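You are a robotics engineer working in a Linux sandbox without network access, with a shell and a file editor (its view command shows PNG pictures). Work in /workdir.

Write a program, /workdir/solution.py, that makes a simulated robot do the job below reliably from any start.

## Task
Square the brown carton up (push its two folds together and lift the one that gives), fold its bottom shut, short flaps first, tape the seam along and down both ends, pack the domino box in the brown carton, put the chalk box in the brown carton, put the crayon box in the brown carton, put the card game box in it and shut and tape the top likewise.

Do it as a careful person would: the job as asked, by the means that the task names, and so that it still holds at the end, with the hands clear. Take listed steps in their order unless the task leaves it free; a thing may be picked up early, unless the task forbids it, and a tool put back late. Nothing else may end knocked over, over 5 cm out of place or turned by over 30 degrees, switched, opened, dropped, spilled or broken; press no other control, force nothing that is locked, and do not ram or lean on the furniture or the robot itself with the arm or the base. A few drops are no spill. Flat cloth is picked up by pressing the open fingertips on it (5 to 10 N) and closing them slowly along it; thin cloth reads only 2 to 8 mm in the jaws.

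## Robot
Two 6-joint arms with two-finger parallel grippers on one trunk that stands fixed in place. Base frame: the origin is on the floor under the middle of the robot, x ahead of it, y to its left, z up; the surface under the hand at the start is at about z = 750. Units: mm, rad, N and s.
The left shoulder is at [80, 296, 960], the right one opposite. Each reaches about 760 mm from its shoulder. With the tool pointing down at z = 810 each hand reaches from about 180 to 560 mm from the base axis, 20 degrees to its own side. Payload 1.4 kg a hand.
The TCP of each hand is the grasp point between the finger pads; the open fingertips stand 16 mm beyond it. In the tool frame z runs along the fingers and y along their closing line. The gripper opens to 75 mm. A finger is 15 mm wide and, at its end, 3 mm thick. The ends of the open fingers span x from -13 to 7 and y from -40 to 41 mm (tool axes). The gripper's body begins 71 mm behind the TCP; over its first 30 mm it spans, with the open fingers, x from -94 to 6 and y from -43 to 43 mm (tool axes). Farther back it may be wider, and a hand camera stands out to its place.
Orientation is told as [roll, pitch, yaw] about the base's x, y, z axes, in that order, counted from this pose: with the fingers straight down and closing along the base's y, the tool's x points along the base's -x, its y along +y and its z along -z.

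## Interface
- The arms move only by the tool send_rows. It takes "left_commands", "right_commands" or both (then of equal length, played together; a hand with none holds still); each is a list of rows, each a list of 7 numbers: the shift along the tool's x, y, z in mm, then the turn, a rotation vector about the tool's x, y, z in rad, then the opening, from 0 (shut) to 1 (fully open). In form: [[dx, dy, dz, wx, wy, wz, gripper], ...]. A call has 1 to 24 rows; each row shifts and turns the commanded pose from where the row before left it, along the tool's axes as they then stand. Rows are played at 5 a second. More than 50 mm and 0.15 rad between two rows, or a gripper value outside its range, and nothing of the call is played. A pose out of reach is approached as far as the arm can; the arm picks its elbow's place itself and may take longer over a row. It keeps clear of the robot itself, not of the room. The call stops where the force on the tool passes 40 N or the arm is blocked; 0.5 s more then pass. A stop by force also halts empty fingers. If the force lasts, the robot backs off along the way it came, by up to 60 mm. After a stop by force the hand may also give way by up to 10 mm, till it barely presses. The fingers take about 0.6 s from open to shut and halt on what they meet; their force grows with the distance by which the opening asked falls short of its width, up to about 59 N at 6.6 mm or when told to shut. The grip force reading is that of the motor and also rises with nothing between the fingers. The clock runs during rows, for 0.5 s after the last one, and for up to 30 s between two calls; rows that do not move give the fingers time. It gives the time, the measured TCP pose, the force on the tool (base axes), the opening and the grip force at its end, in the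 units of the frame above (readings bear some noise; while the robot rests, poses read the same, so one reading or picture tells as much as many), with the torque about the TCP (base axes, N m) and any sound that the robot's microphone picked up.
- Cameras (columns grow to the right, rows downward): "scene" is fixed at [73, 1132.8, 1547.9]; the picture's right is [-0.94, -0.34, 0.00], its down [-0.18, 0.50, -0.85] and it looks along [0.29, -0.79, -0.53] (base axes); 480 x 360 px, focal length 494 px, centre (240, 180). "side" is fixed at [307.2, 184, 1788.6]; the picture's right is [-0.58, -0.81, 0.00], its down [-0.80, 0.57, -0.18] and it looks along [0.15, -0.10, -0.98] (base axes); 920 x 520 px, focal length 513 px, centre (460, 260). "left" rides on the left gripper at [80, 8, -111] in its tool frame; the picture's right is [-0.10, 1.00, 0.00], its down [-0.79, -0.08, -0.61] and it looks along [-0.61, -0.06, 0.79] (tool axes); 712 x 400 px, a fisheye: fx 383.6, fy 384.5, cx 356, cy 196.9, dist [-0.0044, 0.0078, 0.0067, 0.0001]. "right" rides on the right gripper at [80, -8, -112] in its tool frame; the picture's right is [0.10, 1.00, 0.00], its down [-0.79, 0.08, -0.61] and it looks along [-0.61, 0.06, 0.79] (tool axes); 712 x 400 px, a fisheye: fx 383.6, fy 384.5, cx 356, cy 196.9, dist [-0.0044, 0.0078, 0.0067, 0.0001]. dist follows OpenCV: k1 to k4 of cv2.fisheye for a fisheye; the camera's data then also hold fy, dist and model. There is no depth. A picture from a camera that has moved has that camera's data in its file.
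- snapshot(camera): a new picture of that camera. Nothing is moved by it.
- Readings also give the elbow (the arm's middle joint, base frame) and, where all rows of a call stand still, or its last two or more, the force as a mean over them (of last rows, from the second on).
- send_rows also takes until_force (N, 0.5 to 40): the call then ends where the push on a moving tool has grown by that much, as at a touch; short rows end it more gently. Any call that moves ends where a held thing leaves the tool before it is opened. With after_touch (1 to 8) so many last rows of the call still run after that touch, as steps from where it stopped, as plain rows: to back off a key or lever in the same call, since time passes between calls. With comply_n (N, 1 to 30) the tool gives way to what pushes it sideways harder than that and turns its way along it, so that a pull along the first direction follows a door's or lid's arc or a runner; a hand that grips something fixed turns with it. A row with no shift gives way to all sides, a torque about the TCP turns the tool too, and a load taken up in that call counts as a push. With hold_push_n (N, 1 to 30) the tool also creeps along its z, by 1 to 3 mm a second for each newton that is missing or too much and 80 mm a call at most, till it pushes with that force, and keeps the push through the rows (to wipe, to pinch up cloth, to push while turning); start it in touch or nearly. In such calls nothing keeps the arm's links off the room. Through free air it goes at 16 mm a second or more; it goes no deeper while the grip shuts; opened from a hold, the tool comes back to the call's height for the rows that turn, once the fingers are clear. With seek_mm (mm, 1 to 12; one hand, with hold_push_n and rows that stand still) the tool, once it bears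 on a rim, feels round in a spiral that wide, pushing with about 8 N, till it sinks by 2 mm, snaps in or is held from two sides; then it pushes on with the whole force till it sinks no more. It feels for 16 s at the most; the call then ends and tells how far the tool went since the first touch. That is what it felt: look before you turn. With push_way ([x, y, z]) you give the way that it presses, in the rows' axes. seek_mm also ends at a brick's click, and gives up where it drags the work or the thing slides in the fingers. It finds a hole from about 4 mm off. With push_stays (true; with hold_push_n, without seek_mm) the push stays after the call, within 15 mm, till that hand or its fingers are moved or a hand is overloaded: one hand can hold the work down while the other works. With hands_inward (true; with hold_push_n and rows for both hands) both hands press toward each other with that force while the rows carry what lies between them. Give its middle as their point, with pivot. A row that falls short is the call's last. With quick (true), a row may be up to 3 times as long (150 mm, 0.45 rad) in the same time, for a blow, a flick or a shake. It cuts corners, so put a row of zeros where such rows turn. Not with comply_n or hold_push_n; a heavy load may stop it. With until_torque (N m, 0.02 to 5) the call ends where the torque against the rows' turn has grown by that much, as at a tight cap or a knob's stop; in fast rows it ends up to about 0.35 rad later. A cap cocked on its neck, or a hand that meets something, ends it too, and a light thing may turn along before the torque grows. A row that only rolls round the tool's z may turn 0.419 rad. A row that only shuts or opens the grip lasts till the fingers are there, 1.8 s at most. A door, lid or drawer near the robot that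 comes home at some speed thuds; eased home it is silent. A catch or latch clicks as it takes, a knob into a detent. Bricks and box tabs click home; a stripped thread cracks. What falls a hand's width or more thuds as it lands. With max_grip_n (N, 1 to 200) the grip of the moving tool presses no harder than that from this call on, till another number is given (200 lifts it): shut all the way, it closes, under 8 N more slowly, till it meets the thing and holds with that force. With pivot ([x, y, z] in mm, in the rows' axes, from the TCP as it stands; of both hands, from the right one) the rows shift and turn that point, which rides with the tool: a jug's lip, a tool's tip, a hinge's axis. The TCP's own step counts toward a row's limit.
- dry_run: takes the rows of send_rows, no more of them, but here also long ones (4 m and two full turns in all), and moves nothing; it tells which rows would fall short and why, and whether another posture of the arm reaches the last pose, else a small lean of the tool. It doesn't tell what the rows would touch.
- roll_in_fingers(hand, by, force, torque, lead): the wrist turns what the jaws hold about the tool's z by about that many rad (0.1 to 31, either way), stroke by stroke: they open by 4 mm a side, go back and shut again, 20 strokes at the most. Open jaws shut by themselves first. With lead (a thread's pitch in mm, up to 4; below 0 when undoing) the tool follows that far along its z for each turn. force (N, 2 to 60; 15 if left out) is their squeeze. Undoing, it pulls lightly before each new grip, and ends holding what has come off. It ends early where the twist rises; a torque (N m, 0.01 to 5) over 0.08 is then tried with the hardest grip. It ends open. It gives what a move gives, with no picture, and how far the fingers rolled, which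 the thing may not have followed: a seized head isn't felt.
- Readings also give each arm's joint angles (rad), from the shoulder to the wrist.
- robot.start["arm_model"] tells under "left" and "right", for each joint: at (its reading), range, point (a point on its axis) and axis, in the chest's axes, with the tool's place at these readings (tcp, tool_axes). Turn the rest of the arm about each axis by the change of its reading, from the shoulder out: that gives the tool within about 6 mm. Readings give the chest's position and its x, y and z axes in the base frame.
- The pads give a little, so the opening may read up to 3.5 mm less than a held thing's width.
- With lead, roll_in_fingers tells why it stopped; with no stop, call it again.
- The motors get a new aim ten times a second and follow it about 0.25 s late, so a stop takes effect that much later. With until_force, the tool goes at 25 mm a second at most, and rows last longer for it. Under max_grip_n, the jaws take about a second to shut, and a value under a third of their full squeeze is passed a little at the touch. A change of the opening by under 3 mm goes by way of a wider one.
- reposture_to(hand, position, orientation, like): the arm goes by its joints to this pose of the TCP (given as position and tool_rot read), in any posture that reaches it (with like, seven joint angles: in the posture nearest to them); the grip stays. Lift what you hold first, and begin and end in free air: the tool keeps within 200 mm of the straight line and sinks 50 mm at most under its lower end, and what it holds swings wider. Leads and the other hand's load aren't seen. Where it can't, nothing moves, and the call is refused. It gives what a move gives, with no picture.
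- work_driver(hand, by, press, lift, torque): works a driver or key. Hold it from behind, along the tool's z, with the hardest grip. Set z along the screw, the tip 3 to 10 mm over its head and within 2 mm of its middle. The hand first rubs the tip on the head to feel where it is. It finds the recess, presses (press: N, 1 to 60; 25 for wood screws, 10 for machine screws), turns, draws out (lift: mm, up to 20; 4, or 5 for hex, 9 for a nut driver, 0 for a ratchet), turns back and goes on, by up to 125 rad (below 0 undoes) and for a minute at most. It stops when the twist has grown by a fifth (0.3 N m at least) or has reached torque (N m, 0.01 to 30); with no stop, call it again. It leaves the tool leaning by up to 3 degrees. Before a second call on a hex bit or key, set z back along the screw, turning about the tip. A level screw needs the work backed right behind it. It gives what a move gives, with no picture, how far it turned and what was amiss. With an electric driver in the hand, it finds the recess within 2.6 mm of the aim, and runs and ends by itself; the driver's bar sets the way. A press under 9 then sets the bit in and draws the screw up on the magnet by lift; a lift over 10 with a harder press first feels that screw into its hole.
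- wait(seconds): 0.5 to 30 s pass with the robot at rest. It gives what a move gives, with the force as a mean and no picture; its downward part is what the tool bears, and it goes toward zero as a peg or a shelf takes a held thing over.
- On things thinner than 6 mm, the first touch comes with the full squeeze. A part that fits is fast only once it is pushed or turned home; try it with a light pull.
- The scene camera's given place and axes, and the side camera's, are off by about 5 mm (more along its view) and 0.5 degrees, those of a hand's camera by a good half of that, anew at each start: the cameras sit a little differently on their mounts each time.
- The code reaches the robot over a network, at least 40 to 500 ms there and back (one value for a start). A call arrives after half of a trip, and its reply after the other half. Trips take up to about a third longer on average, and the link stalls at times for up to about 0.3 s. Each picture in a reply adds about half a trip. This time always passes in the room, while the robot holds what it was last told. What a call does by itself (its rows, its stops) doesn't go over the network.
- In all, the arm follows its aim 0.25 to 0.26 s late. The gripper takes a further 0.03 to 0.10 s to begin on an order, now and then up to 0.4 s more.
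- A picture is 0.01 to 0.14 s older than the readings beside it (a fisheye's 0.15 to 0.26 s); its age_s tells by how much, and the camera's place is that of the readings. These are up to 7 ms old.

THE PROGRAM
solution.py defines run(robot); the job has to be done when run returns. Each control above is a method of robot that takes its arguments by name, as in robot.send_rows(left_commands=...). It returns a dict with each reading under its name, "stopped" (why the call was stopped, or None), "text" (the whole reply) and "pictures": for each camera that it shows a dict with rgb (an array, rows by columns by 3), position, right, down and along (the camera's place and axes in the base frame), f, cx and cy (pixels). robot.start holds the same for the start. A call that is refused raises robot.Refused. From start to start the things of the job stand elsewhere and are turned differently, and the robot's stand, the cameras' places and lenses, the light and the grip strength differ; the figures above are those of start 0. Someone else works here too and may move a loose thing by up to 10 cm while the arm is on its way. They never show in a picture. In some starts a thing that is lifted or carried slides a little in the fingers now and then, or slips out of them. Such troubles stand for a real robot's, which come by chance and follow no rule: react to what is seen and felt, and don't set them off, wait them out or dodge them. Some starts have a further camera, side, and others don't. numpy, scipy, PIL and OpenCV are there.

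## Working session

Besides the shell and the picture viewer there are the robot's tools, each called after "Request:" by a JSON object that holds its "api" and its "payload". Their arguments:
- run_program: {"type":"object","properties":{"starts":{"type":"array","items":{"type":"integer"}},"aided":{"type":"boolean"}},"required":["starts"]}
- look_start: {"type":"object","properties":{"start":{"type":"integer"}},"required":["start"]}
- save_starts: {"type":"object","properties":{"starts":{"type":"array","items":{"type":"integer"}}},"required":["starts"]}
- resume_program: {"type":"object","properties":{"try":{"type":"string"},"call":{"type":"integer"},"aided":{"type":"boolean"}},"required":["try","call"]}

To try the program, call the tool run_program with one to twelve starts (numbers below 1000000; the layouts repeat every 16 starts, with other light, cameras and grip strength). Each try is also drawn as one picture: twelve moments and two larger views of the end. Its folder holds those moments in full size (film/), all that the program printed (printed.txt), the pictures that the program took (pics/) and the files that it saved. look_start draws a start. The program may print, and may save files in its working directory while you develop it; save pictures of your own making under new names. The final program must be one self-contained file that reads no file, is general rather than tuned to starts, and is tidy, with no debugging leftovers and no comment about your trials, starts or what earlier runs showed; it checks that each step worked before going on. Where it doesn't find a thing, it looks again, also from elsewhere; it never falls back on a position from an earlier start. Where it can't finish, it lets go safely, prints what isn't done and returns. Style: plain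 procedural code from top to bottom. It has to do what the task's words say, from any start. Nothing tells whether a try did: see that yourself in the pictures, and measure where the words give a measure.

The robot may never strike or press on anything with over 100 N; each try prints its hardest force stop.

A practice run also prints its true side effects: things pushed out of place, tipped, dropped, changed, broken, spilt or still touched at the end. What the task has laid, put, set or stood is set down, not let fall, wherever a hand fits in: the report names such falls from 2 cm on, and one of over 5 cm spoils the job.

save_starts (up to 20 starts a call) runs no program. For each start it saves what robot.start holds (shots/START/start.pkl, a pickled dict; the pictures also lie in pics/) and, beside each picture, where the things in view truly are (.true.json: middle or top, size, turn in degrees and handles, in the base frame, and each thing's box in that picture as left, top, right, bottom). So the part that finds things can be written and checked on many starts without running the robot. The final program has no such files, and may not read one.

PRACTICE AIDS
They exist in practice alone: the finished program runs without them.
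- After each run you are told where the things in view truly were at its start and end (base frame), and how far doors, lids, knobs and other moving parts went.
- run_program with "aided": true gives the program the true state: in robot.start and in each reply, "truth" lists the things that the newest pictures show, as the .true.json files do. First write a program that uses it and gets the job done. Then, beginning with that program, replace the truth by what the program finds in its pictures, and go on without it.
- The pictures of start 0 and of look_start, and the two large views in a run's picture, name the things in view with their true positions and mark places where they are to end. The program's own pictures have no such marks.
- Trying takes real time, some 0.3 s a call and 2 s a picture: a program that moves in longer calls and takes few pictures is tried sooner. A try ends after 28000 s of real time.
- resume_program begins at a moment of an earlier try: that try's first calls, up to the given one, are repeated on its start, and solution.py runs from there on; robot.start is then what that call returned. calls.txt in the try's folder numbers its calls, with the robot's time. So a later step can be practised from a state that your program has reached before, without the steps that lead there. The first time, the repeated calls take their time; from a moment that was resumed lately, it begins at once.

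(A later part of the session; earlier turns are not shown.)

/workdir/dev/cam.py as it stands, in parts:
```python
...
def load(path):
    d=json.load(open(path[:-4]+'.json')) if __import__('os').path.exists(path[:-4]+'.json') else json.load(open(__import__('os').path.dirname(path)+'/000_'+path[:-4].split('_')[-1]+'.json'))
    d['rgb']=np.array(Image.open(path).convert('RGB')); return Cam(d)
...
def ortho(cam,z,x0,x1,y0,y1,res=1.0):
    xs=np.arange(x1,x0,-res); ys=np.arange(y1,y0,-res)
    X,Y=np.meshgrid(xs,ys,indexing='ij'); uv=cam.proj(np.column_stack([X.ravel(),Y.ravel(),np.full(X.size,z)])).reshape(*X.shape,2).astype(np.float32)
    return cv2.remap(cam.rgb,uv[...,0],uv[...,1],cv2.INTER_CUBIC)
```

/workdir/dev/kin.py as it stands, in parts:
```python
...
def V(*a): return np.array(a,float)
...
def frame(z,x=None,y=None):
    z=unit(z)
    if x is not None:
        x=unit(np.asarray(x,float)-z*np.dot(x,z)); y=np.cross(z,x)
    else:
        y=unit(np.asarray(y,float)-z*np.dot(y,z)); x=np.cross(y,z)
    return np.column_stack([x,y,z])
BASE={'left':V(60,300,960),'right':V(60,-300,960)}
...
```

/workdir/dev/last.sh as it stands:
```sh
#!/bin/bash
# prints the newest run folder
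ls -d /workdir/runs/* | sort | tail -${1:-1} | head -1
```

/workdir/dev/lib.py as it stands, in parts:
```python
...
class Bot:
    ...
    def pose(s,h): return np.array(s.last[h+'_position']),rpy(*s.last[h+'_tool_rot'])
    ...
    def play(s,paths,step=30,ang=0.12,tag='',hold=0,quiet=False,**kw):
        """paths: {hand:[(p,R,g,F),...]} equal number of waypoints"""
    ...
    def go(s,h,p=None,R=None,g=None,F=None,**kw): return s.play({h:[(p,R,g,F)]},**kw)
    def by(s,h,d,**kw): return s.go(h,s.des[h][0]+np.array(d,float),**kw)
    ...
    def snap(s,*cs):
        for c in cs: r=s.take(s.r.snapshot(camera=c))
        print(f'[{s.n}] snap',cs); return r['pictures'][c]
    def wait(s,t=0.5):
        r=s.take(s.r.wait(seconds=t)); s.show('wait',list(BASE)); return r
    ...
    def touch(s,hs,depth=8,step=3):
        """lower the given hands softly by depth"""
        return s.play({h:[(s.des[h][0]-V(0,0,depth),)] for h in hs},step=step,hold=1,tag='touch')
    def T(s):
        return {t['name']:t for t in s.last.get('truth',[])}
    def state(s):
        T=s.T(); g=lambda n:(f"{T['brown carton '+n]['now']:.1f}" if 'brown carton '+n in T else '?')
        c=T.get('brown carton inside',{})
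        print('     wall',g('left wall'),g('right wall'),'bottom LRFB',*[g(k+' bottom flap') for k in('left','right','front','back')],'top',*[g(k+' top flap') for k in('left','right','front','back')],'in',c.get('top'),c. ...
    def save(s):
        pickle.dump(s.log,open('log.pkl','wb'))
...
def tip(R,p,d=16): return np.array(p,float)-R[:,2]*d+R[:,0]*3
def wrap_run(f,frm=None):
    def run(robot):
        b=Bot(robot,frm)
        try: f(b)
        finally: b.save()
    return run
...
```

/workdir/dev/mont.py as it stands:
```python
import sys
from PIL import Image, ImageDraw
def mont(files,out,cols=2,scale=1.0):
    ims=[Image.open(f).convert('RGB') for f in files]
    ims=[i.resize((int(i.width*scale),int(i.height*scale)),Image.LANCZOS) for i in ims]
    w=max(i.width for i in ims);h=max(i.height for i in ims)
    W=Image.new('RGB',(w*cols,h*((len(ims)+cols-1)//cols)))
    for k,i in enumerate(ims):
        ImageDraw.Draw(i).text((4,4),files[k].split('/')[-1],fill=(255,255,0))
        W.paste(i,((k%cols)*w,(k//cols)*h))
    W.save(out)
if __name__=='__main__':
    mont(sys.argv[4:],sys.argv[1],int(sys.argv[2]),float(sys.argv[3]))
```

Request:
{"api": "run_program", "payload": {"starts": [14], "aided": true}}

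```text
start 14: the program ran to its end; ended at 19 s after 13 calls; force stops 0; side effects: toy carton right is still touched; toy carton left is still touched; picture: runs/006_start14/film.png
truly, at the start (base frame, mm): domino box middle [502.0, 206.0, 777.0], turned 116.0 degrees; brown carton inside top [345.0, 30.0, 832.0], turned -90.0 degrees; chalk box middle [300.0, -275.0, 774.0], turned 2.0 degrees; crayon box middle [313.0, 296.0, 773.0], turned -127.0 degrees; card game box middle [499.0, -278.0, 771.0], turned -105.0 degrees; brown carton back bottom flap middle [304.0, -110.0, 770.0], turned to 0.0 degrees (shut 90.0, open 0.0); brown carton left bottom flap middle [308.0, 60.0, 767.0], turned to 0.0 degrees (shut 90.0, open 0.0); brown carton back wall middle [390.0, -110.0, 770.0], turned to 178.0 degrees (shut 90.0, open 0.0); brown carton left wall middle [390.0, 60.0, 767.0], turned to 2.0 degrees (shut 90.0, open 0.0); brown carton front bottom flap middle [304.0, 30.0, 761.0], turned to 0.0 degrees (shut 90.0, open 0.0); black work board middle [390.0, -40.0, 754.0], turned -90.0 degrees; brown carton back top flap middle [476.0, -110.0, 770.0], turned to 0.0 degrees (shut 90.0, open 0.0); brown carton left top flap middle [472.0, 60.0, 767.0], turned to 0.0 degrees (shut 90.0, open 0.0); brown carton front top flap middle [476.0, 30.0, 761.0], turned to 0.0 degrees (shut 90.0, open 0.0); base tier left door middle [368.0, 434.0, 871.0], turned to 0.0 degrees (shut 0.0, open 150.0); red tape gun middle [398.0, -400.0, 788.0], turned 0.0 degrees
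truly, at the end (base frame, mm): domino box middle [502.0, 206.0, 777.0], turned 116.0 degrees; brown carton inside top [346.0, 40.0, 847.0], turned -89.0 degrees; chalk box middle [300.0, -275.0, 774.0], turned 2.0 degrees; crayon box middle [313.0, 296.0, 773.0], turned -127.0 degrees; card game box middle [499.0, -278.0, 771.0], turned -105.0 degrees; brown carton left wall middle [390.0, 60.0, 778.0], turned to 2.0 degrees (shut 90.0, open 0.0); brown carton right wall middle [392.0, -139.0, 805.0], turned to 2.0 degrees (shut 90.0, open 0.0); brown carton left bottom flap middle [307.0, 59.0, 778.0], turned to 0.0 degrees (shut 90.0, open 0.0); brown carton left top flap middle [472.0, 61.0, 778.0], turned to 0.0 degrees (shut 90.0, open 0.0); brown carton back wall middle [392.0, -108.0, 806.0], turned to 178.0 degrees (shut 90.0, open 0.0); brown carton right bottom flap middle [310.0, -139.0, 805.0], turned to -0.0 degrees (shut 90.0, open 0.0); brown carton front bottom flap middle [304.0, 28.0, 776.0], turned to 0.0 degrees (shut 90.0, open 0.0); brown carton front top flap middle [477.0, 30.0, 776.0], turned to 0.0 degrees (shut 90.0, open 0.0); brown carton back bottom flap middle [305.0, -109.0, 806.0], turned to 0.0 degrees (shut 90.0, open 0.0); brown carton back top flap middle [478.0, -107.0, 806.0], turned to 0.0 degrees (shut 90.0, open 0.0); black work board middle [390.0, -40.0, 754.0], turned -90.0 degrees
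truly, parts that move: brown carton back bottom flap turns from 90 (shut) to 0 (open) degrees: 0 at the start, 0 to 0 on the way, 0 at the end; brown carton left bottom flap turns from 90 (shut) to 0 (open) degrees: 0 at the start, 0 to 0 on the way, 0 at the end; brown carton back wall turns from 90 (shut) to 0 (open) degrees: 178 at the start, 178 to 178 on the way, 178 at the end; brown carton left wall turns from 90 (shut) to 0 (open) degrees: 2 at the start, 2 to 2 on the way, 2 at the end; brown carton front bottom flap turns from 90 (shut) to 0 (open) degrees: 0 at the start, 0 to 0 on the way, 0 at the end; brown carton back top flap turns from 90 (shut) to 0 (open) degrees: 0 at the start, 0 to 0 on the way, 0 at the end; brown carton left top flap turns from 90 (shut) to 0 (open) degrees: 0 at the start, 0 to 0 on the way, 0 at the end; brown carton front top flap turns from 90 (shut) to 0 (open) degrees: 0 at the start, 0 to 0 on the way, 0 at the end
390.0, -112.0, 770.0]
[5 t=9.3]  l p=(388,130,777) d=(-1,-6,0) dr=(-1,0,0) F=(0.2,-10.8,-0.9) w=0.0 | r p=(389,-218,776) d=(-1,4,2) dr=(1,0,-0) F=(0.0,10.9,0.1) w=0.0 
     wall 2.0 ? bottom LRFB 0.0 ? 0.0 0.0 top 0.0 ? 0.0 0.0 in [346.0, 28.0, 832.0] -90.0 LW [390.0, 58.0, 767.0] BW [390.0, -112.0, 770.0]
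[6 t=11.1]  l p=(388,128,777) d=(-1,-8,1) dr=(-1,0,-0) F=(0.2,-16.5,-0.9) w=0.0 | r p=(389,-216,777) d=(-1,6,2) dr=(1,1,-0) F=(-0.1,16.6,0.1) w=0.0 
     wall 2.0 ? bottom LRFB 0.0 ? 0.0 0.0 top 0.0 ? 0.0 0.0 in [346.0, 28.0, 833.0] -90.0 LW [390.0, 58.0, 767.0] BW [391.0, -112.0, 770.0]
[7 t=12.9]  l p=(387,127,777) d=(-2,-10,1) dr=(-2,0,-0) F=(0.3,-22.3,-1.2) w=0.0 | r p=(390,-215,778) d=(-0,8,3) dr=(1,1,-0) F=(-0.3,22.1,0.5) w=0.0 
     wall 2.0 ? bottom LRFB 0.0 ? 0.0 0.0 top 0.0 ? 0.0 0.0 in [346.0, 28.0, 833.0] -89.0 LW [390.0, 59.0, 767.0] BW [392.0, -111.0, 770.0]
[8 t=13.9]  l p=(387,127,777) d=(-2,-10,1) dr=(-2,0,-0) F=(0.3,-22.3,-1.5) w=0.0 | r p=(390,-215,778) d=(-0,8,-2) dr=(1,1,-0) F=(-0.6,21.0,2.3) w=0.0 
     wall 2.0 ? bottom LRFB 0.0 ? 0.0 0.0 top 0.0 ? 0.0 0.0 in [346.0, 28.0, 833.0] -89.0 LW [390.0, 59.0, 767.0] BW [392.0, -111.0, 770.0]
[9 t=14.9]  l p=(387,127,777) d=(-2,-10,1) dr=(-2,0,-0) F=(0.3,-22.3,-1.9) w=0.0 | r p=(390,-215,784) d=(-0,7,-1) dr=(1,1,-0) F=(-0.5,21.2,2.0) w=0.0 
     wall 2.0 ? bottom LRFB 0.0 ? 0.0 0.0 top 0.0 ? 0.0 0.0 in [346.0, 29.0, 834.0] -89.0 LW [390.0, 59.0, 768.0] BW [391.0, -111.0, 774.0]
[10 t=16.0]  l p=(387,127,777) d=(-2,-9,1) dr=(-2,0,-0) F=(0.2,-22.3,-2.4) w=0.0 | r p=(389,-214,795) d=(-1,7,0) dr=(1,1,-1) F=(-0.5,21.4,1.6) w=0.0 
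     wall 2.0 ? bottom LRFB 0.0 ? 0.0 0.0 top 0.0 ? 0.0 0.0 in [345.0, 32.0, 838.0] -90.0 LW [390.0, 59.0, 771.0] BW [391.0, -111.0, 782.0]
[11 t=17.2]  l p=(387,127,777) d=(-2,-9,1) dr=(-2,0,-0) F=(0.2,-22.4,-3.4) w=0.0 | r p=(390,-213,813) d=(-0,7,3) dr=(1,1,-1) F=(-0.5,22.0,0.5) w=0.0 
     wall 2.0 ? bottom LRFB 0.0 ? 0.0 0.0 top 0.0 ? 0.0 0.0 in [345.0, 36.0, 842.0] -89.0 LW [390.0, 59.0, 774.0] BW [391.0, -110.0, 794.0]
[12 t=18.4]  l p=(386,127,777) d=(-2,-9,1) dr=(-2,0,-0) F=(0.3,-22.3,-4.2) w=0.0 | r p=(390,-210,830) d=(0,8,5) dr=(1,1,-1) F=(-0.4,22.3,-0.3) w=0.0 
     wall 2.0 ? bottom LRFB 0.0 ? 0.0 0.0 top 0.0 ? 0.0 0.0 in [346.0, 40.0, 847.0] -89.0 LW [390.0, 60.0, 778.0] BW [392.0, -108.0, 806.0]
[13] snap ('scene',)
     wall 2.0 ? bottom LRFB 0.0 ? 0.0 0.0 top 0.0 ? 0.0 0.0 in [346.0, 40.0, 847.0] -89.0 LW [390.0, 60.0, 778.0] BW [392.0, -108.0, 806.0]
```

```bash
cd /workdir; head -c 3000 $(dev/last.sh)/printed.txt | cut -c1-200
```

```text
[2 t=4.2] touch l p=(388,146,776) d=(1,-1,6) dr=(0,-0,-0) F=(-0.1,-0.4,-2.8) w=0.0 | r p=(388,-237,774) d=(1,-0,7) dr=(-0,-0,-0) F=(-0.1,1.9,-3.3) w=0.0 
[3 t=6.0]  l p=(388,136,776) d=(1,4,1) dr=(1,-0,-0) F=(-0.2,-0.9,-0.4) w=0.0 | r p=(390,-222,775) d=(2,-4,1) dr=(-1,-0,-0) F=(-0.2,1.5,-1.1) w=0.0 
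     wall 2.0 ? bottom LRFB 0.0 ? 0.0 0.0 top 0.0 ? 0.0 0.0 in [345.0, 30.0, 832.0] -90.0 LW [390.0, 60.0, 767.0] BW [390.0, -110.0, 770.0]
[4 t=7.5]  l p=(388,131,776) d=(-0,-5,0) dr=(-1,-0,0) F=(0.1,-5.1,-0.9) w=0.0 | r p=(389,-220,776) d=(-1,3,2) dr=(0,0,-0) F=(-0.0,5.4,-0.0) w=0.0 
     wall 2.0 ? bottom LRFB 0.0 ? 0.0 0.0 top 0.0 ? 0.0 0.0 in [346.0, 28.0, 832.0] -90.0 LW [390.0, 58.0, 767.0] BW [390.0, -112.0, 770.0]
[5 t=9.3]  l p=(388,130,777) d=(-1,-6,0) dr=(-1,0,0) F=(0.2,-10.8,-0.9) w=0.0 | r p=(389,-218,776) d=(-1,4,2) dr=(1,0,-0) F=(0.0,10.9,0.1) w=0.0 
     wall 2.0 ? bottom LRFB 0.0 ? 0.0 0.0 top 0.0 ? 0.0 0.0 in [346.0, 28.0, 832.0] -90.0 LW [390.0, 58.0, 767.0] BW [390.0, -112.0, 770.0]
[6 t=11.1]  l p=(388,128,777) d=(-1,-8,1) dr=(-1,0,-0) F=(0.2,-16.5,-0.9) w=0.0 | r p=(389,-216,777) d=(-1,6,2) dr=(1,1,-0) F=(-0.1,16.6,0.1) w=0.0 
     wall 2.0 ? bottom LRFB 0.0 ? 0.0 0.0 top 0.0 ? 0.0 0.0 in [346.0, 28.0, 833.0] -90.0 LW [390.0, 58.0, 767.0] BW [391.0, -112.0, 770.0]
[7 t=12.9]  l p=(387,127,777) d=(-2,-10,1) dr=(-2,0,-0) F=(0.3,-22.3,-1.2) w=0.0 | r p=(390,-215,778) d=(-0,8,3) dr=(1,1,-0) F=(-0.3,22.1,0.5) w=0.0 
     wall 2.0 ? bottom LRFB 0.0 ? 0.0 0.0 top 0.0 ? 0.0 0.0 in [346.0, 28.0, 833.0] -89.0 LW [390.0, 59.0, 767.0] BW [392.0, -111.0, 770.0]
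[8 t=13.9]  l p=(387,127,777) d=(-2,-10,1) dr=(-2,0,-0) F=(0.3,-22.3,-1.5) w=0.0 | r p=(390,-215,778) d=(-0,8,-2) dr=(1,1,-0) F=(-0.6,21.0,2.3) w=0.0 
     wall 2.0 ? bottom LRFB 0.0 ? 0.0 0.0 top 0.0 ? 0.0 0.0 in [346.0, 28.0, 833.0] -89.0 LW [390.0, 59.0, 767.0] BW [392.0, -111.0, 770.0]
[9 t=14.9]  l p=(387,127,777) d=(-2,-10,1) dr=(-2,0,-0) F=(0.3,-22.3,-1.9) w=0.0 | r p=(390,-215,784) d=(-0,7,-1) dr=(1,1,-0) F=(-0.5,21.2,2.0) w=0.0 
     wall 2.0 ? bottom LRFB 0.0 ? 0.0 0.0 top 0.0 ? 0.0 0.0 in [346.0, 29.0, 834.0] -89.0 LW [390.0, 59.0, 768.0] BW [391.0, -111.0, 774.0]
[10 t=16.0]  l p=(387,127,777) d=(-2,-9,1) dr=(-2,0,-0) F=(0.2,-22.3,-2.4) w=0.0 | r p=(389,-214,795) d=(-1,7,0) dr=(1,1,-1) F=(-0.5,21.4,1.6) w=0.0 
     wall 2.0 ? bottom LRFB 0.0 ? 0.0 0.0 top 0.0 ? 0.0 0.0 in [345.0, 32.0, 838.0] -90.0 LW [390.0, 59.0, 771.0] BW [391.0, -111.0, 782.0]
[11 t=17.2]  l p=(387,127,777) d=(-2,-9,1) dr=(-2,0,-0) F=(0.2,-22.4,-3.4) w=0.0 | r p=(390,-213,813) d=(-0,7,3) dr=(1,1,-1) F=(-0.5,22.0,0.5) w=0.0 
     wall 2.0 ? bottom LRFB 0.0 ? 0.0 0.0 top 0.0 ? 0.0 0.0 in [345.0, 36.0, 842.0] -89.0 LW [390.0, 59.0, 774.0] BW [391.0, -110.0, 794.0]
[12 t=18.4]  l p=(386,127,777) d=(-2,-9,1) dr=(-2,0,-0) F=(0.3,-22.3,-4.2) w=0.0 | r p=(390,-210,830) d=(0,8,5) dr=(1,1,-1) F=(-0.4,22.3,-0.3) w=0.0 
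     wall 2.0 ? bottom LRFB 0.0 ? 0.0 0.0 top 0.0 ? 0.0 0.0 in [346.0, 40.0, 847.0] -89.0 LW [
```

```bash
cd /workdir; cat > solution.py <<'E'
import sys; sys.path.insert(0,'/workdir/dev')
from lib import *
def main(b):
    cx,cy=390,-40
    # close views
    R=frame((0.15,0,-1),x=(-1,0,0))
    b.play({'left':[(tip(R,(cx+10,cy+170,800)),R,1,Z),(tip(R,(cx+10,cy+162,780)),)],'right':[(tip(R,(cx+10,cy-162,800)),R,1,Z),(tip(R,(cx+10,cy-162,780)),)]},quiet=True,hold=2)
    b.snap('left','right')
    RL,RR=frame((0,0,-1),x=(0,-1,0)),frame((0,0,-1),x=(0,1,0))
    b.play({'left':[(tip(RL,(cx,cy+192,830)),RL,0,Z)],'right':[(tip(RR,(cx,cy-192,830)),RR,0,Z)]},quiet=True)
    b.play({'left':[(tip(RL,(cx,cy+192,770)),)],'right':[(tip(RR,(cx,cy-192,770)),)]},quiet=True)
    b.touch(BASE,16)
    b.snap('left','right')
    pl=b.pose('left')[0]; pr=b.pose('right')[0]
    b.play({'left':[(pl+V(0,-17,0),)],'right':[(pr+V(0,17,0),)]},step=5,hold=2)
    pl=b.pose('left')[0]; pr=b.pose('right')[0]
    op=lambda:b.T()['brown carton left wall']['now']>5
    w=lambda:print('   wall',b.T()['brown carton left wall']['now'])
    b.snap('scene')
    for f in (6,12,18,24):
        b.play({'left':[(pl,None,None,(0,-f,-1))],'right':[(pr,None,None,(0,f,0))]},step=8,hold=1); w()
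        if op(): break
    for dz in (5,10,20,35):
        if op(): break
        a=dz/340
        b.play({'left':[(pl,None,None,(0,-f,-1-f*a))],'right':[(pr+V(0,dz*a/2,dz),None,None,(0,f,0))]},step=8,hold=1); w()
    b.snap('scene'); b.state()
run=wrap_run(main)
E
```

```text
(no output)
```

Request:
{"api": "run_program", "payload": {"starts": [14], "aided": true}}

```text
start 14: the program ran to its end; ended at 22 s after 19 calls; force stops 0; side effects: carton board is still touched; toy carton right is still touched; toy carton left is still touched; picture: runs/007_start14/film.png
truly, at the start (base frame, mm): domino box middle [502.0, 206.0, 777.0], turned 116.0 degrees; brown carton inside top [345.0, 30.0, 832.0], turned -90.0 degrees; chalk box middle [300.0, -275.0, 774.0], turned 2.0 degrees; crayon box middle [313.0, 296.0, 773.0], turned -127.0 degrees; card game box middle [499.0, -278.0, 771.0], turned -105.0 degrees; brown carton back bottom flap middle [304.0, -110.0, 770.0], turned to 0.0 degrees (shut 90.0, open 0.0); brown carton left bottom flap middle [308.0, 60.0, 767.0], turned to 0.0 degrees (shut 90.0, open 0.0); brown carton back wall middle [390.0, -110.0, 770.0], turned to 178.0 degrees (shut 90.0, open 0.0); brown carton left wall middle [390.0, 60.0, 767.0], turned to 2.0 degrees (shut 90.0, open 0.0); brown carton front bottom flap middle [304.0, 30.0, 761.0], turned to 0.0 degrees (shut 90.0, open 0.0); black work board middle [390.0, -40.0, 754.0], turned -90.0 degrees; brown carton back top flap middle [476.0, -110.0, 770.0], turned to 0.0 degrees (shut 90.0, open 0.0); brown carton left top flap middle [472.0, 60.0, 767.0], turned to 0.0 degrees (shut 90.0, open 0.0); brown carton front top flap middle [476.0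, 30.0, 761.0], turned to 0.0 degrees (shut 90.0, open 0.0); base tier left door middle [368.0, 434.0, 871.0], turned to 0.0 degrees (shut 0.0, open 150.0); red tape gun middle [398.0, -400.0, 788.0], turned 0.0 degrees
truly, at the end (base frame, mm): domino box middle [502.0, 206.0, 777.0], turned 116.0 degrees; brown carton inside top [344.0, 38.0, 842.0], turned -91.0 degrees; chalk box middle [300.0, -275.0, 774.0], turned 2.0 degrees; crayon box middle [313.0, 296.0, 773.0], turned -127.0 degrees; card game box middle [499.0, -278.0, 771.0], turned -105.0 degrees; brown carton left wall middle [389.0, 61.0, 774.0], turned to 2.0 degrees (shut 90.0, open 0.0); brown carton back wall middle [387.0, -108.0, 793.0], turned to 178.0 degrees (shut 90.0, open 0.0); brown carton left top flap middle [472.0, 60.0, 774.0], turned to 0.0 degrees (shut 90.0, open 0.0); brown carton left bottom flap middle [307.0, 62.0, 774.0], turned to 0.0 degrees (shut 90.0, open 0.0); brown carton front top flap middle [475.0, 29.0, 771.0], turned to 0.0 degrees (shut 90.0, open 0.0); brown carton back bottom flap middle [301.0, -107.0, 793.0], turned to 0.0 degrees (shut 90.0, open 0.0); brown carton front bottom flap middle [303.0, 32.0, 771.0], turned to 0.0 degrees (shut 90.0, open 0.0); brown carton back top flap middle [474.0, -109.0, 793.0], turned to 0.0 degrees (shut 90.0, open 0.0); black work board middle [390.0, -40.0, 754.0], turned -90.0 degrees; red tape gun middle [398.0, -400.0, 788.0], turned 0.0 degrees; base tier left door middle [368.0, 434.0, 871.0], turned to 0.0 degrees (shut 0.0, open 150.0)
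truly, parts that move: brown carton back bottom flap turns from 90 (shut) to 0 (open) degrees: 0 at the start, 0 to 0 on the way, 0 at the end; brown carton left bottom flap turns from 90 (shut) to 0 (open) degrees: 0 at the start, 0 to 0 on the way, 0 at the end; brown carton back wall turns from 90 (shut) to 0 (open) degrees: 178 at the start, 178 to 178 on the way, 178 at the end; brown carton left wall turns from 90 (shut) to 0 (open) degrees: 2 at the start, 2 to 2 on the way, 2 at the end; brown carton front bottom flap turns from 90 (shut) to 0 (open) degrees: 0 at the start, 0 to 0 on the way, 0 at the end; brown carton back top flap turns from 90 (shut) to 0 (open) degrees: 0 at the start, 0 to 0 on the way, 0 at the end; brown carton left top flap turns from 90 (shut) to 0 (open) degrees: 0 at the start, 0 to 0 on the way, 0 at the end; brown carton front top flap turns from 90 (shut) to 0 (open) degrees: 0 at the start, 0 to 0 on the way, 0 at the end
[3] snap ('left', 'right')
[6 t=9.3] touch l p=(392,149,772) d=(2,-0,2) dr=(0,-0,0) F=(0.1,-0.5,-1.4) w=0.1 | r p=(392,-229,775) d=(2,0,5) dr=(0,-1,0) F=(0.3,0.8,-3.1) w=0.1 
[8] snap ('left', 'right')
[9 t=11.3]  l p=(391,138,773) d=(-0,6,0) dr=(0,0,0) F=(0.0,-1.0,-1.1) w=0.1 | r p=(392,-216,777) d=(0,-4,2) dr=(-0,-1,-0) F=(0.1,1.2,-1.9) w=0.1 
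[10] snap ('scene',)
[11 t=12.8]  l p=(391,136,773) d=(-0,-2,0) dr=(0,0,0) F=(0.1,-6.0,-1.0) w=0.1 | r p=(391,-214,778) d=(-0,2,0) dr=(-0,-0,0) F=(-0.1,6.0,-0.0) w=0.1 
   wall 2.0
[12 t=14.4]  l p=(390,135,774) d=(-1,-3,1) dr=(-0,-0,-0) F=(0.0,-11.7,-1.3) w=0.1 | r p=(391,-213,778) d=(-1,3,0) dr=(0,-0,0) F=(-0.1,11.5,0.2) w=0.1 
   wall 2.0
[13 t=16.0]  l p=(390,133,774) d=(-1,-5,1) dr=(-1,0,-0) F=(0.1,-17.3,-1.1) w=0.1 | r p=(390,-211,778) d=(-1,5,1) dr=(1,-0,1) F=(-0.1,17.1,0.4) w=0.1 
   wall 2.0
[14 t=17.6]  l p=(390,132,775) d=(-1,-6,2) dr=(-1,0,-0) F=(0.1,-23.0,-1.4) w=0.1 | r p=(390,-209,778) d=(-1,7,1) dr=(1,-0,1) F=(-0.2,22.8,0.4) w=0.1 
   wall 2.0
[15 t=18.5]  l p=(390,132,774) d=(-1,-6,2) dr=(-1,0,-0) F=(0.1,-23.0,-1.7) w=0.1 | r p=(390,-209,780) d=(-1,7,-2) dr=(1,0,1) F=(-0.6,22.2,2.5) w=0.1 
   wall 2.0
[16 t=19.5]  l p=(390,132,775) d=(-1,-6,2) dr=(-1,0,-0) F=(0.1,-23.1,-2.1) w=0.1 | r p=(389,-209,785) d=(-3,6,-2) dr=(1,0,1) F=(-0.6,22.2,2.6) w=0.1 
   wall 2.0
[17 t=20.7]  l p=(390,132,774) d=(-1,-6,2) dr=(-1,0,-0) F=(0.1,-23.1,-2.8) w=0.1 | r p=(389,-209,795) d=(-3,7,-2) dr=(1,0,1) F=(-0.4,22.4,2.1) w=0.1 
   wall 2.0
[18 t=21.9]  l p=(390,132,774) d=(-1,-6,1) dr=(-1,0,-1) F=(0.0,-23.0,-3.4) w=0.1 | r p=(388,-208,812) d=(-4,7,0) dr=(1,0,1) F=(-0.0,22.8,0.5) w=0.1 
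   wall 2.0
[19] snap ('scene',)
     wall 2.0 ? bottom LRFB 0.0 ? 0.0 0.0 top 0.0 ? 0.0 0.0 in [344.0, 38.0, 842.0] -91.0 LW [389.0, 61.0, 774.0] BW [387.0, -108.0, 793.0]
```

```bash
cd /workdir; cd $(dev/last.sh); head -c 1500 printed.txt | cut -c1-200; cd pics;  python3 /workdir/dev/mont.py /workdir/v/a.png 2 1.3 $(ls *left.png *right.png | tail -4)
```

```text
[3] snap ('left', 'right')
[6 t=9.3] touch l p=(392,149,772) d=(2,-0,2) dr=(0,-0,0) F=(0.1,-0.5,-1.4) w=0.1 | r p=(392,-229,775) d=(2,0,5) dr=(0,-1,0) F=(0.3,0.8,-3.1) w=0.1 
[8] snap ('left', 'right')
[9 t=11.3]  l p=(391,138,773) d=(-0,6,0) dr=(0,0,0) F=(0.0,-1.0,-1.1) w=0.1 | r p=(392,-216,777) d=(0,-4,2) dr=(-0,-1,-0) F=(0.1,1.2,-1.9) w=0.1 
[10] snap ('scene',)
[11 t=12.8]  l p=(391,136,773) d=(-0,-2,0) dr=(0,0,0) F=(0.1,-6.0,-1.0) w=0.1 | r p=(391,-214,778) d=(-0,2,0) dr=(-0,-0,0) F=(-0.1,6.0,-0.0) w=0.1 
   wall 2.0
[12 t=14.4]  l p=(390,135,774) d=(-1,-3,1) dr=(-0,-0,-0) F=(0.0,-11.7,-1.3) w=0.1 | r p=(391,-213,778) d=(-1,3,0) dr=(0,-0,0) F=(-0.1,11.5,0.2) w=0.1 
   wall 2.0
[13 t=16.0]  l p=(390,133,774) d=(-1,-5,1) dr=(-1,0,-0) F=(0.1,-17.3,-1.1) w=0.1 | r p=(390,-211,778) d=(-1,5,1) dr=(1,-0,1) F=(-0.1,17.1,0.4) w=0.1 
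   wall 2.0
[14 t=17.6]  l p=(390,132,775) d=(-1,-6,2) dr=(-1,0,-0) F=(0.1,-23.0,-1.4) w=0.1 | r p=(390,-209,778) d=(-1,7,1) dr=(1,-0,1) F=(-0.2,22.8,0.4) w=0.1 
   wall 2.0
[15 t=18.5]  l p=(390,132,774) d=(-1,-6,2) dr=(-1,0,-0) F=(0.1,-23.0,-1.7) w=0.1 | r p=(390,-209,780) d=(-1,7,-2) dr=(1,0,1) F=(-0.6,22.2,2.5) w=0.1 
   wall 2.0
[16 t=19.5]  l p=(390,132,775) d=(-1,-6,2) dr=(-1,0,-0) F=(0.1,-23.1,-2.1) w=0.1 | r p=(389,-209,785) d=(-3,6,-2) dr=(1,0,1) F=(-0.6,22.2,2.6) w=0.1 
   wall 2.0
[17 t=20.7]  l p=(390,132,774) d=(-1,-6,2) dr=(-1,0,-0) F=(0.1,-23.1,-2.8) w=0.1 | r p=(389,-209,795) d=(-3,7,-2) dr=(1,0,1) F=(-0.4,22.4,2.1) w=0.1 
   wall 2.
```

View /workdir/v/a.png

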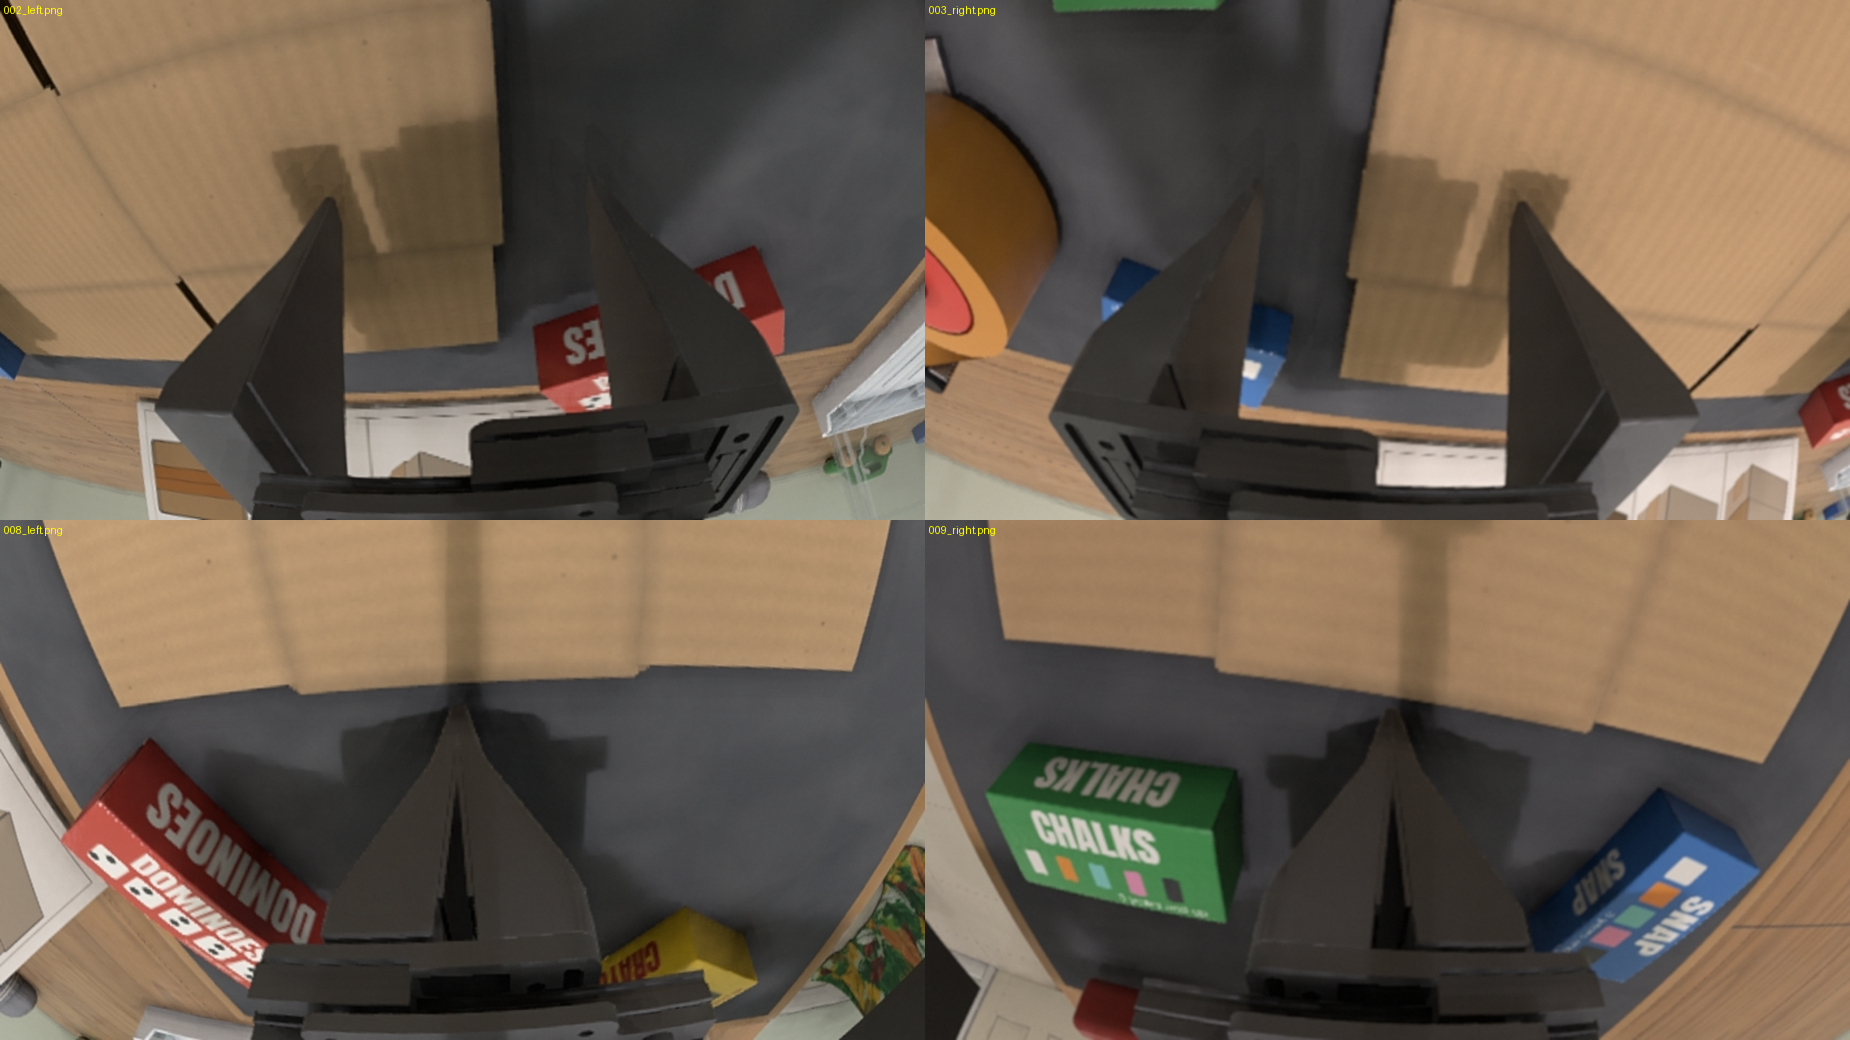

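```bash
cd /workdir; python3 - <<'E'
import sys; sys.path.insert(0,'/workdir/dev')
from cam import *
ims=[]
for s,z in ((2,860),(3,860),(0,860)):
    c=load(f'shots/{s}/pics/000_side.png'); im=ortho(c,z,-200,300,-500,500,1.6)
    for x in range(-200,300,50):
        r=int((300-x)/1.6); cv2.line(im,(0,r),(im.shape[1],r),(0,255,255),1); cv2.putText(im,str(x),(10,r-2),0,0.45,(0,255,255))
    ims.append(im)
Image.fromarray(np.hstack(ims)).save('v/a.png')
E
cat > solution.py <<'E'
import sys; sys.path.insert(0,'/workdir/dev')
from lib import *
def push(b,cx,cy):
    RL,RR=frame((0,-0.8,-1),x=(-1,0,0)),frame((0,0.1,-1),x=(-1,0,0))
    b.play({'left':[(tip(RL,(cx,cy+187,830)),RL,0,Z),(tip(RL,(cx,cy+187,770)),)],'right':[(tip(RR,(cx,cy-187,830)),RR,0,Z),(tip(RR,(cx,cy-187,770)),)]},quiet=True)
    b.touch(BASE,16)
    pl=b.pose('left')[0]; pr=b.pose('right')[0]
    b.play({'left':[(pl+V(0,-17,0),)],'right':[(pr+V(0,17,3),)]},step=5,hold=2,quiet=True)
    pl=b.pose('left')[0]; pr=b.pose('right')[0]
    op=lambda:b.T()['brown carton left wall']['now']>5
    w=lambda:print('   wall',b.T()['brown carton left wall']['now'])
    for f in (6,12,18,24,30):
        b.play({'left':[(pl,None,None,(0,-f,-1))],'right':[(pr,None,None,(0,f,0))]},step=8,hold=1,quiet=True); w()
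        if op(): break
    for dz in (8,20,35,60):
        if op(): break
        a=dz/340
        b.play({'left':[(pl,None,None,(0,-f,-1-f*a))],'right':[(pr+V(0,dz*a/2,dz),None,None,(0,f,0))]},step=8,hold=1); w()
    b.snap('scene'); b.state()
def flap(b,cx,cy):
    RL=frame((0.1,-0.3,-1),x=(-1,1,0)); RR=frame((0.5,0.1,-1),x=(0,-1,0))
    b.play({'left':[(tip(RL,(cx,cy+70,830)),RL,0,Z),(tip(RL,(cx,cy+70,780)),)],'right':[(tip(RR,(cx-138,cy-130,830)),RR,0,Z),(tip(RR,(cx-138,cy-130,770)),)]},quiet=True)
    b.touch(BASE,16)
    b.go('left',b.pose('left')[0],F=(0,0,-12),step=5)
    pr=b.pose('right')[0]
    b.go('right',pr+V(30,0,1),step=5,hold=1); b.state()
    p0=b.pose('right')[0]
    for a in (10,20,40,60,80):
        t=radians(a)
        b.go('right',p0+V(10+66*(1-cos(t)),0,66*sin(t)),step=8,hold=1); b.state()
    b.snap('scene')
    b.by('right',(-40,0,20),hold=2); b.state(); b.wait(3); b.state()
    b.snap('scene')
def main(b):
    c=b.truth['brown carton inside']['top']; cx,cy=c[0]+45,c[1]-70
    if b.last['left_position'][0]<320: flap(b,cx,cy)
    else: push(b,cx,cy)
run=wrap_run(main)
E
```

```text
(no output)
```

Request:
{"api": "run_program", "payload": {"starts": [14,3], "aided": true}}

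```text
start 14: the program ran to its end; ended at 22 s after 13 calls; force stops 0; side effects: toy carton left is still touched; picture: runs/008_start14/film.png
truly, at the start (base frame, mm): domino box middle [502.0, 206.0, 777.0], turned 116.0 degrees; brown carton inside top [345.0, 30.0, 832.0], turned -90.0 degrees; chalk box middle [300.0, -275.0, 774.0], turned 2.0 degrees; crayon box middle [313.0, 296.0, 773.0], turned -127.0 degrees; card game box middle [499.0, -278.0, 771.0], turned -105.0 degrees; brown carton back bottom flap middle [304.0, -110.0, 770.0], turned to 0.0 degrees (shut 90.0, open 0.0); brown carton left bottom flap middle [308.0, 60.0, 767.0], turned to 0.0 degrees (shut 90.0, open 0.0); brown carton back wall middle [390.0, -110.0, 770.0], turned to 178.0 degrees (shut 90.0, open 0.0); brown carton left wall middle [390.0, 60.0, 767.0], turned to 2.0 degrees (shut 90.0, open 0.0); brown carton front bottom flap middle [304.0, 30.0, 761.0], turned to 0.0 degrees (shut 90.0, open 0.0); black work board middle [390.0, -40.0, 754.0], turned -90.0 degrees; brown carton back top flap middle [476.0, -110.0, 770.0], turned to 0.0 degrees (shut 90.0, open 0.0); brown carton left top flap middle [472.0, 60.0, 767.0], turned to 0.0 degrees (shut 90.0, open 0.0); brown carton front top flap middle [476.0, 30.0, 761.0], turned to 0.0 degrees (shut 90.0, open 0.0); base tier left door middle [368.0, 434.0, 871.0], turned to 0.0 degrees (shut 0.0, open 150.0); red tape gun middle [398.0, -400.0, 788.0], turned 0.0 degrees
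truly, at the end (base frame, mm): domino box middle [502.0, 206.0, 777.0], turned 116.0 degrees; brown carton inside top [345.0, 30.0, 832.0], turned -90.0 degrees; chalk box middle [300.0, -275.0, 774.0], turned 2.0 degrees; crayon box middle [313.0, 296.0, 773.0], turned -127.0 degrees; card game box middle [499.0, -278.0, 771.0], turned -105.0 degrees; brown carton left wall middle [390.0, 60.0, 767.0], turned to 2.0 degrees (shut 90.0, open 0.0); brown carton left bottom flap middle [308.0, 60.0, 767.0], turned to 0.0 degrees (shut 90.0, open 0.0); brown carton front bottom flap middle [304.0, 30.0, 761.0], turned to 0.0 degrees (shut 90.0, open 0.0); black work board middle [390.0, -40.0, 754.0], turned -90.0 degrees; brown carton left top flap middle [472.0, 60.0, 767.0], turned to 0.0 degrees (shut 90.0, open 0.0); brown carton front top flap middle [476.0, 30.0, 761.0], turned to 0.0 degrees (shut 90.0, open 0.0); brown carton right bottom flap middle [308.0, -140.0, 763.0], turned to -0.0 degrees (shut 90.0, open 0.0); brown carton back bottom flap middle [304.0, -110.0, 770.0], turned to 0.0 degrees (shut 90.0, open 0.0); brown carton back wall middle [390.0, -110.0, 770.0], turned to 178.0 degrees (shut 90.0, open 0.0); brown carton right wall middle [390.0, -140.0, 763.0], turned to 2.0 degrees (shut 90.0, open 0.0); brown carton back top flap middle [476.0, -110.0, 770.0], turned to 0.0 degrees (shut 90.0, open 0.0)
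truly, parts that move: brown carton back bottom flap turns from 90 (shut) to 0 (open) degrees: 0 at the start, 0 to 0 on the way, 0 at the end; brown carton left bottom flap turns from 90 (shut) to 0 (open) degrees: 0 at the start, 0 to 0 on the way, 0 at the end; brown carton back wall turns from 90 (shut) to 0 (open) degrees: 178 at the start, 178 to 178 on the way, 178 at the end; brown carton left wall turns from 90 (shut) to 0 (open) degrees: 2 at the start, 2 to 2 on the way, 2 at the end; brown carton front bottom flap turns from 90 (shut) to 0 (open) degrees: 0 at the start, 0 to 0 on the way, 0 at the end; brown carton back top flap turns from 90 (shut) to 0 (open) degrees: 0 at the start, 0 to 0 on the way, 0 at the end; brown carton left top flap turns from 90 (shut) to 0 (open) degrees: 0 at the start, 0 to 0 on the way, 0 at the end; brown carton front top flap turns from 90 (shut) to 0 (open) degrees: 0 at the start, 0 to 0 on the way, 0 at the end
[1 t=3.6]  l p=(389,35,821) d=(0,0,0) dr=(0,0,0) F=(0.0,0.0,0.1) w=0.0 | r p=(245,-174,838) d=(0,0,0) dr=(0,0,0) F=(-0.2,0.0,0.3) w=0.0 ['right hand out of reach, approached as far as the arm can: row 15 (row 15: the arm would meet the ro']
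[2 t=5.6] touch l p=(388,37,807) d=(-0,1,2) dr=(-0,-0,-0) F=(0.1,-0.3,-0.9) w=0.0 | r p=(247,-174,822) d=(2,1,-0) dr=(-0,-0,0) F=(-1.6,0.1,2.2) w=0.0 
[3 t=8.0]  l p=(374,50,785) d=(-14,14,-22) dr=(3,3,-1) F=(-0.2,0.2,-4.1) w=0.0 
[4 t=10.1]  r p=(277,-175,822) d=(0,-1,-2) dr=(-1,-0,0) F=(-2.1,0.4,2.9) w=0.0 
     wall 2.0 ? bottom LRFB 0.0 ? 0.0 0.0 top 0.0 ? 0.0 0.0 in [345.0, 30.0, 832.0] -90.0 LW [390.0, 60.0, 767.0] BW [390.0, -110.0, 770.0]
[5 t=11.4]  r p=(287,-176,829) d=(-0,-1,-4) dr=(-1,-0,-0) F=(-3.5,0.6,5.1) w=0.0 
     wall 2.0 ? bottom LRFB 0.0 ? 0.0 0.0 top 0.0 ? 0.0 0.0 in [345.0, 30.0, 832.0] -90.0 LW [390.0, 60.0, 767.0] BW [390.0, -110.0, 770.0]
[6 t=12.6]  r p=(291,-176,841) d=(-0,-1,-3) dr=(-1,-0,-0) F=(-3.0,0.7,4.4) w=0.0 
     wall 2.0 ? bottom LRFB 0.0 ? 0.0 0.0 top 0.0 ? 0.0 0.0 in [345.0, 30.0, 832.0] -90.0 LW [390.0, 60.0, 767.0] BW [390.0, -110.0, 770.0]
[7 t=13.9]  r p=(302,-176,861) d=(0,-2,-3) dr=(-1,-0,0) F=(-2.7,0.5,3.8) w=0.0 
     wall 2.0 ? bottom LRFB 0.0 ? 0.0 0.0 top 0.0 ? 0.0 0.0 in [345.0, 30.0, 832.0] -90.0 LW [390.0, 60.0, 767.0] BW [390.0, -110.0, 770.0]
[8 t=15.3]  r p=(320,-175,878) d=(0,-0,-0) dr=(-0,-0,0) F=(-0.5,0.3,0.3) w=0.0 
     wall 2.0 ? bottom LRFB 0.0 ? 0.0 0.0 top 0.0 ? 0.0 0.0 in [345.0, 30.0, 832.0] -90.0 LW [390.0, 60.0, 767.0] BW [390.0, -110.0, 770.0]
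[9 t=16.7]  r p=(342,-176,886) d=(0,-1,-0) dr=(-0,-0,0) F=(-0.6,0.3,0.5) w=0.0 
     wall 2.0 ? bottom LRFB 0.0 ? 0.0 0.0 top 0.0 ? 0.0 0.0 in [345.0, 30.0, 832.0] -90.0 LW [390.0, 60.0, 767.0] BW [390.0, -110.0, 770.0]
[10] snap ('scene',)
[11 t=18.2]  r p=(304,-175,906) d=(3,-0,-0) dr=(-0,-0,0) F=(-1.6,0.2,2.0) w=0.0 
     wall 2.0 ? bottom LRFB 0.0 ? 0.0 0.0 top 0.0 ? 0.0 0.0 in [345.0, 30.0, 832.0] -90.0 LW [390.0, 60.0, 767.0] BW [390.0, -110.0, 770.0]
[12 t=21.8] wait l p=(374,50,785) d=(-14,14,-22) dr=(3,3,-1) F=(-0.2,0.2,-4.2) w=0.0 | r p=(304,-175,906) d=(3,-0,-0) dr=(-0,-0,0) F=(-1.6,0.2,2.0) w=0.0 
     wall 2.0 ? bottom LRFB 0.0 ? 0.0 0.0 top 0.0 ? 0.0 0.0 in [345.0, 30.0, 832.0] -90.0 LW [390.0, 60.0, 767.0] BW [390.0, -110.0, 770.0]
[13] snap ('scene',)

start 3: the program ran to its end; ended at 18 s after 11 calls; force stops 0; side effects: carton board is still touched; toy carton is still touched; toy carton right is still touched; toy carton back is still touched; picture: runs/008_start3/film.png
truly, at the start (base frame, mm): brown carton middle [440.0, 80.0, 761.0], turned -90.0 degrees; domino box middle [585.0, 321.0, 777.0], turned -88.0 degrees; brown carton inside top [395.0, 80.0, 832.0], turned -90.0 degrees; chalk box middle [302.0, -210.0, 774.0], turned -137.0 degrees; crayon box middle [411.0, 298.0, 773.0], turned -72.0 degrees; card game box middle [509.0, -221.0, 771.0], turned -80.0 degrees; brown carton back bottom flap middle [354.0, -60.0, 770.0], turned to 0.0 degrees (shut 90.0, open 0.0); brown carton left bottom flap middle [358.0, 110.0, 767.0], turned to 0.0 degrees (shut 90.0, open 0.0); brown carton right bottom flap middle [358.0, -90.0, 763.0], turned to -0.0 degrees (shut 90.0, open 0.0); brown carton front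 bottom flap middle [354.0, 80.0, 761.0], turned to 0.0 degrees (shut 90.0, open 0.0); brown carton left wall middle [440.0, 110.0, 767.0], turned to 2.0 degrees (shut 90.0, open 0.0); brown carton back wall middle [440.0, -60.0, 770.0], turned to 178.0 degrees (shut 90.0, open 0.0); brown carton right wall middle [440.0, -90.0, 763.0], turned to 2.0 degrees (shut 90.0, open 0.0); black work board middle [440.0, 10.0, 754.0], turned -90.0 degrees; brown carton left top flap middle [522.0, 110.0, 767.0], turned to 0.0 degrees (shut 90.0, open 0.0); base tier left door middle [395.0, 485.0, 871.0], turned to 0.0 degrees (shut 0.0, open 150.0)
truly, at the end (base frame, mm): brown carton middle [438.0, 80.0, 761.0], turned -89.0 degrees; domino box middle [585.0, 321.0, 777.0], turned -88.0 degrees; brown carton inside top [394.0, 79.0, 832.0], turned -89.0 degrees; chalk box middle [302.0, -210.0, 774.0], turned -137.0 degrees; crayon box middle [411.0, 298.0, 773.0], turned -72.0 degrees; card game box middle [509.0, -221.0, 771.0], turned -80.0 degrees; brown carton right wall middle [443.0, -89.0, 773.0], turned to 10.1 degrees (shut 90.0, open 0.0); brown carton left wall middle [437.0, 111.0, 777.0], turned to 10.1 degrees (shut 90.0, open 0.0); brown carton back wall middle [442.0, -58.0, 789.0], turned to 169.9 degrees (shut 90.0, open 0.0); brown carton right top flap middle [525.0, -87.0, 773.0], turned to -0.0 degrees (shut 90.0, open 0.0); brown carton left bottom flap middle [355.0, 109.0, 777.0], turned to 0.0 degrees (shut 90.0, open 0.0); brown carton right bottom flap middle [360.0, -91.0, 773.0], turned to -0.0 degrees (shut 90.0, open 0.0); brown carton left top flap middle [520.0, 114.0, 777.0], turned to 0.0 degrees (shut 90.0, open 0.0); brown carton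 back top flap middle [528.0, -56.0, 789.0], turned to 0.0 degrees (shut 90.0, open 0.0); brown carton back bottom flap middle [355.0, -60.0, 789.0], turned to 0.0 degrees (shut 90.0, open 0.0); brown carton front bottom flap middle [352.0, 78.0, 761.0], turned to 0.0 degrees (shut 90.0, open 0.0)
truly, parts that move: brown carton back bottom flap turns from 90 (shut) to 0 (open) degrees: 0 at the start, 0 to 0 on the way, 0 at the end; brown carton left bottom flap turns from 90 (shut) to 0 (open) degrees: 0 at the start, 0 to 0 on the way, 0 at the end; brown carton right bottom flap turns from 90 (shut) to 0 (open) degrees: -0 at the start, -0 to -0 on the way, -0 at the end; brown carton front bottom flap turns from 90 (shut) to 0 (open) degrees: 0 at the start, 0 to 0.1 on the way, 0 at the end; brown carton left wall turns from 90 (shut) to 0 (open) degrees: 2 at the start, 2 to 10.1 on the way, 10.1 at the end; brown carton back wall turns from 90 (shut) to 0 (open) degrees: 178 at the start, 169.9 to 178 on the way, 169.9 at the end; brown carton right wall turns from 90 (shut) to 0 (open) degrees: 2 at the start, 2 to 10.1 on the way, 10.1 at the end; brown carton left top flap turns from 90 (shut) to 0 (open) degrees: 0 at the start, 0 to 0 on the way, 0 at the end
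[2 t=4.8] touch l p=(434,206,774) d=(-2,-1,8) dr=(-0,0,0) F=(0.3,-1.2,-2.4) w=0.0 | r p=(439,-178,775) d=(2,0,5) dr=(-0,-0,-0) F=(0.1,0.5,-2.4) w=0.0 
   wall 2.0
   wall 2.0
   wall 2.0
   wall 2.0
   wall 2.0
[9 t=16.0]  l p=(430,185,776) d=(-5,-7,2) dr=(-1,1,0) F=(0.2,-28.6,-1.4) w=0.0 | r p=(443,-153,784) d=(1,10,-4) dr=(1,-0,1) F=(-0.5,28.2,1.9) w=0.0 
   wall 3.0
[10 t=17.3]  l p=(430,184,776) d=(-5,-7,2) dr=(-1,1,0) F=(0.3,-28.4,-2.2) w=0.0 | r p=(444,-152,801) d=(2,10,1) dr=(1,-1,0) F=(-0.5,28.4,0.2) w=0.0 
   wall 10.1
[11] snap ('scene',)
     wall 10.1 10.1 bottom LRFB 0.0 -0.0 0.1 0.0 top 0.0 -0.0 ? 0.0 in [394.0, 79.0, 832.0] -89.0 LW [437.0, 111.0, 777.0] BW [442.0, -58.0, 789.0]
```

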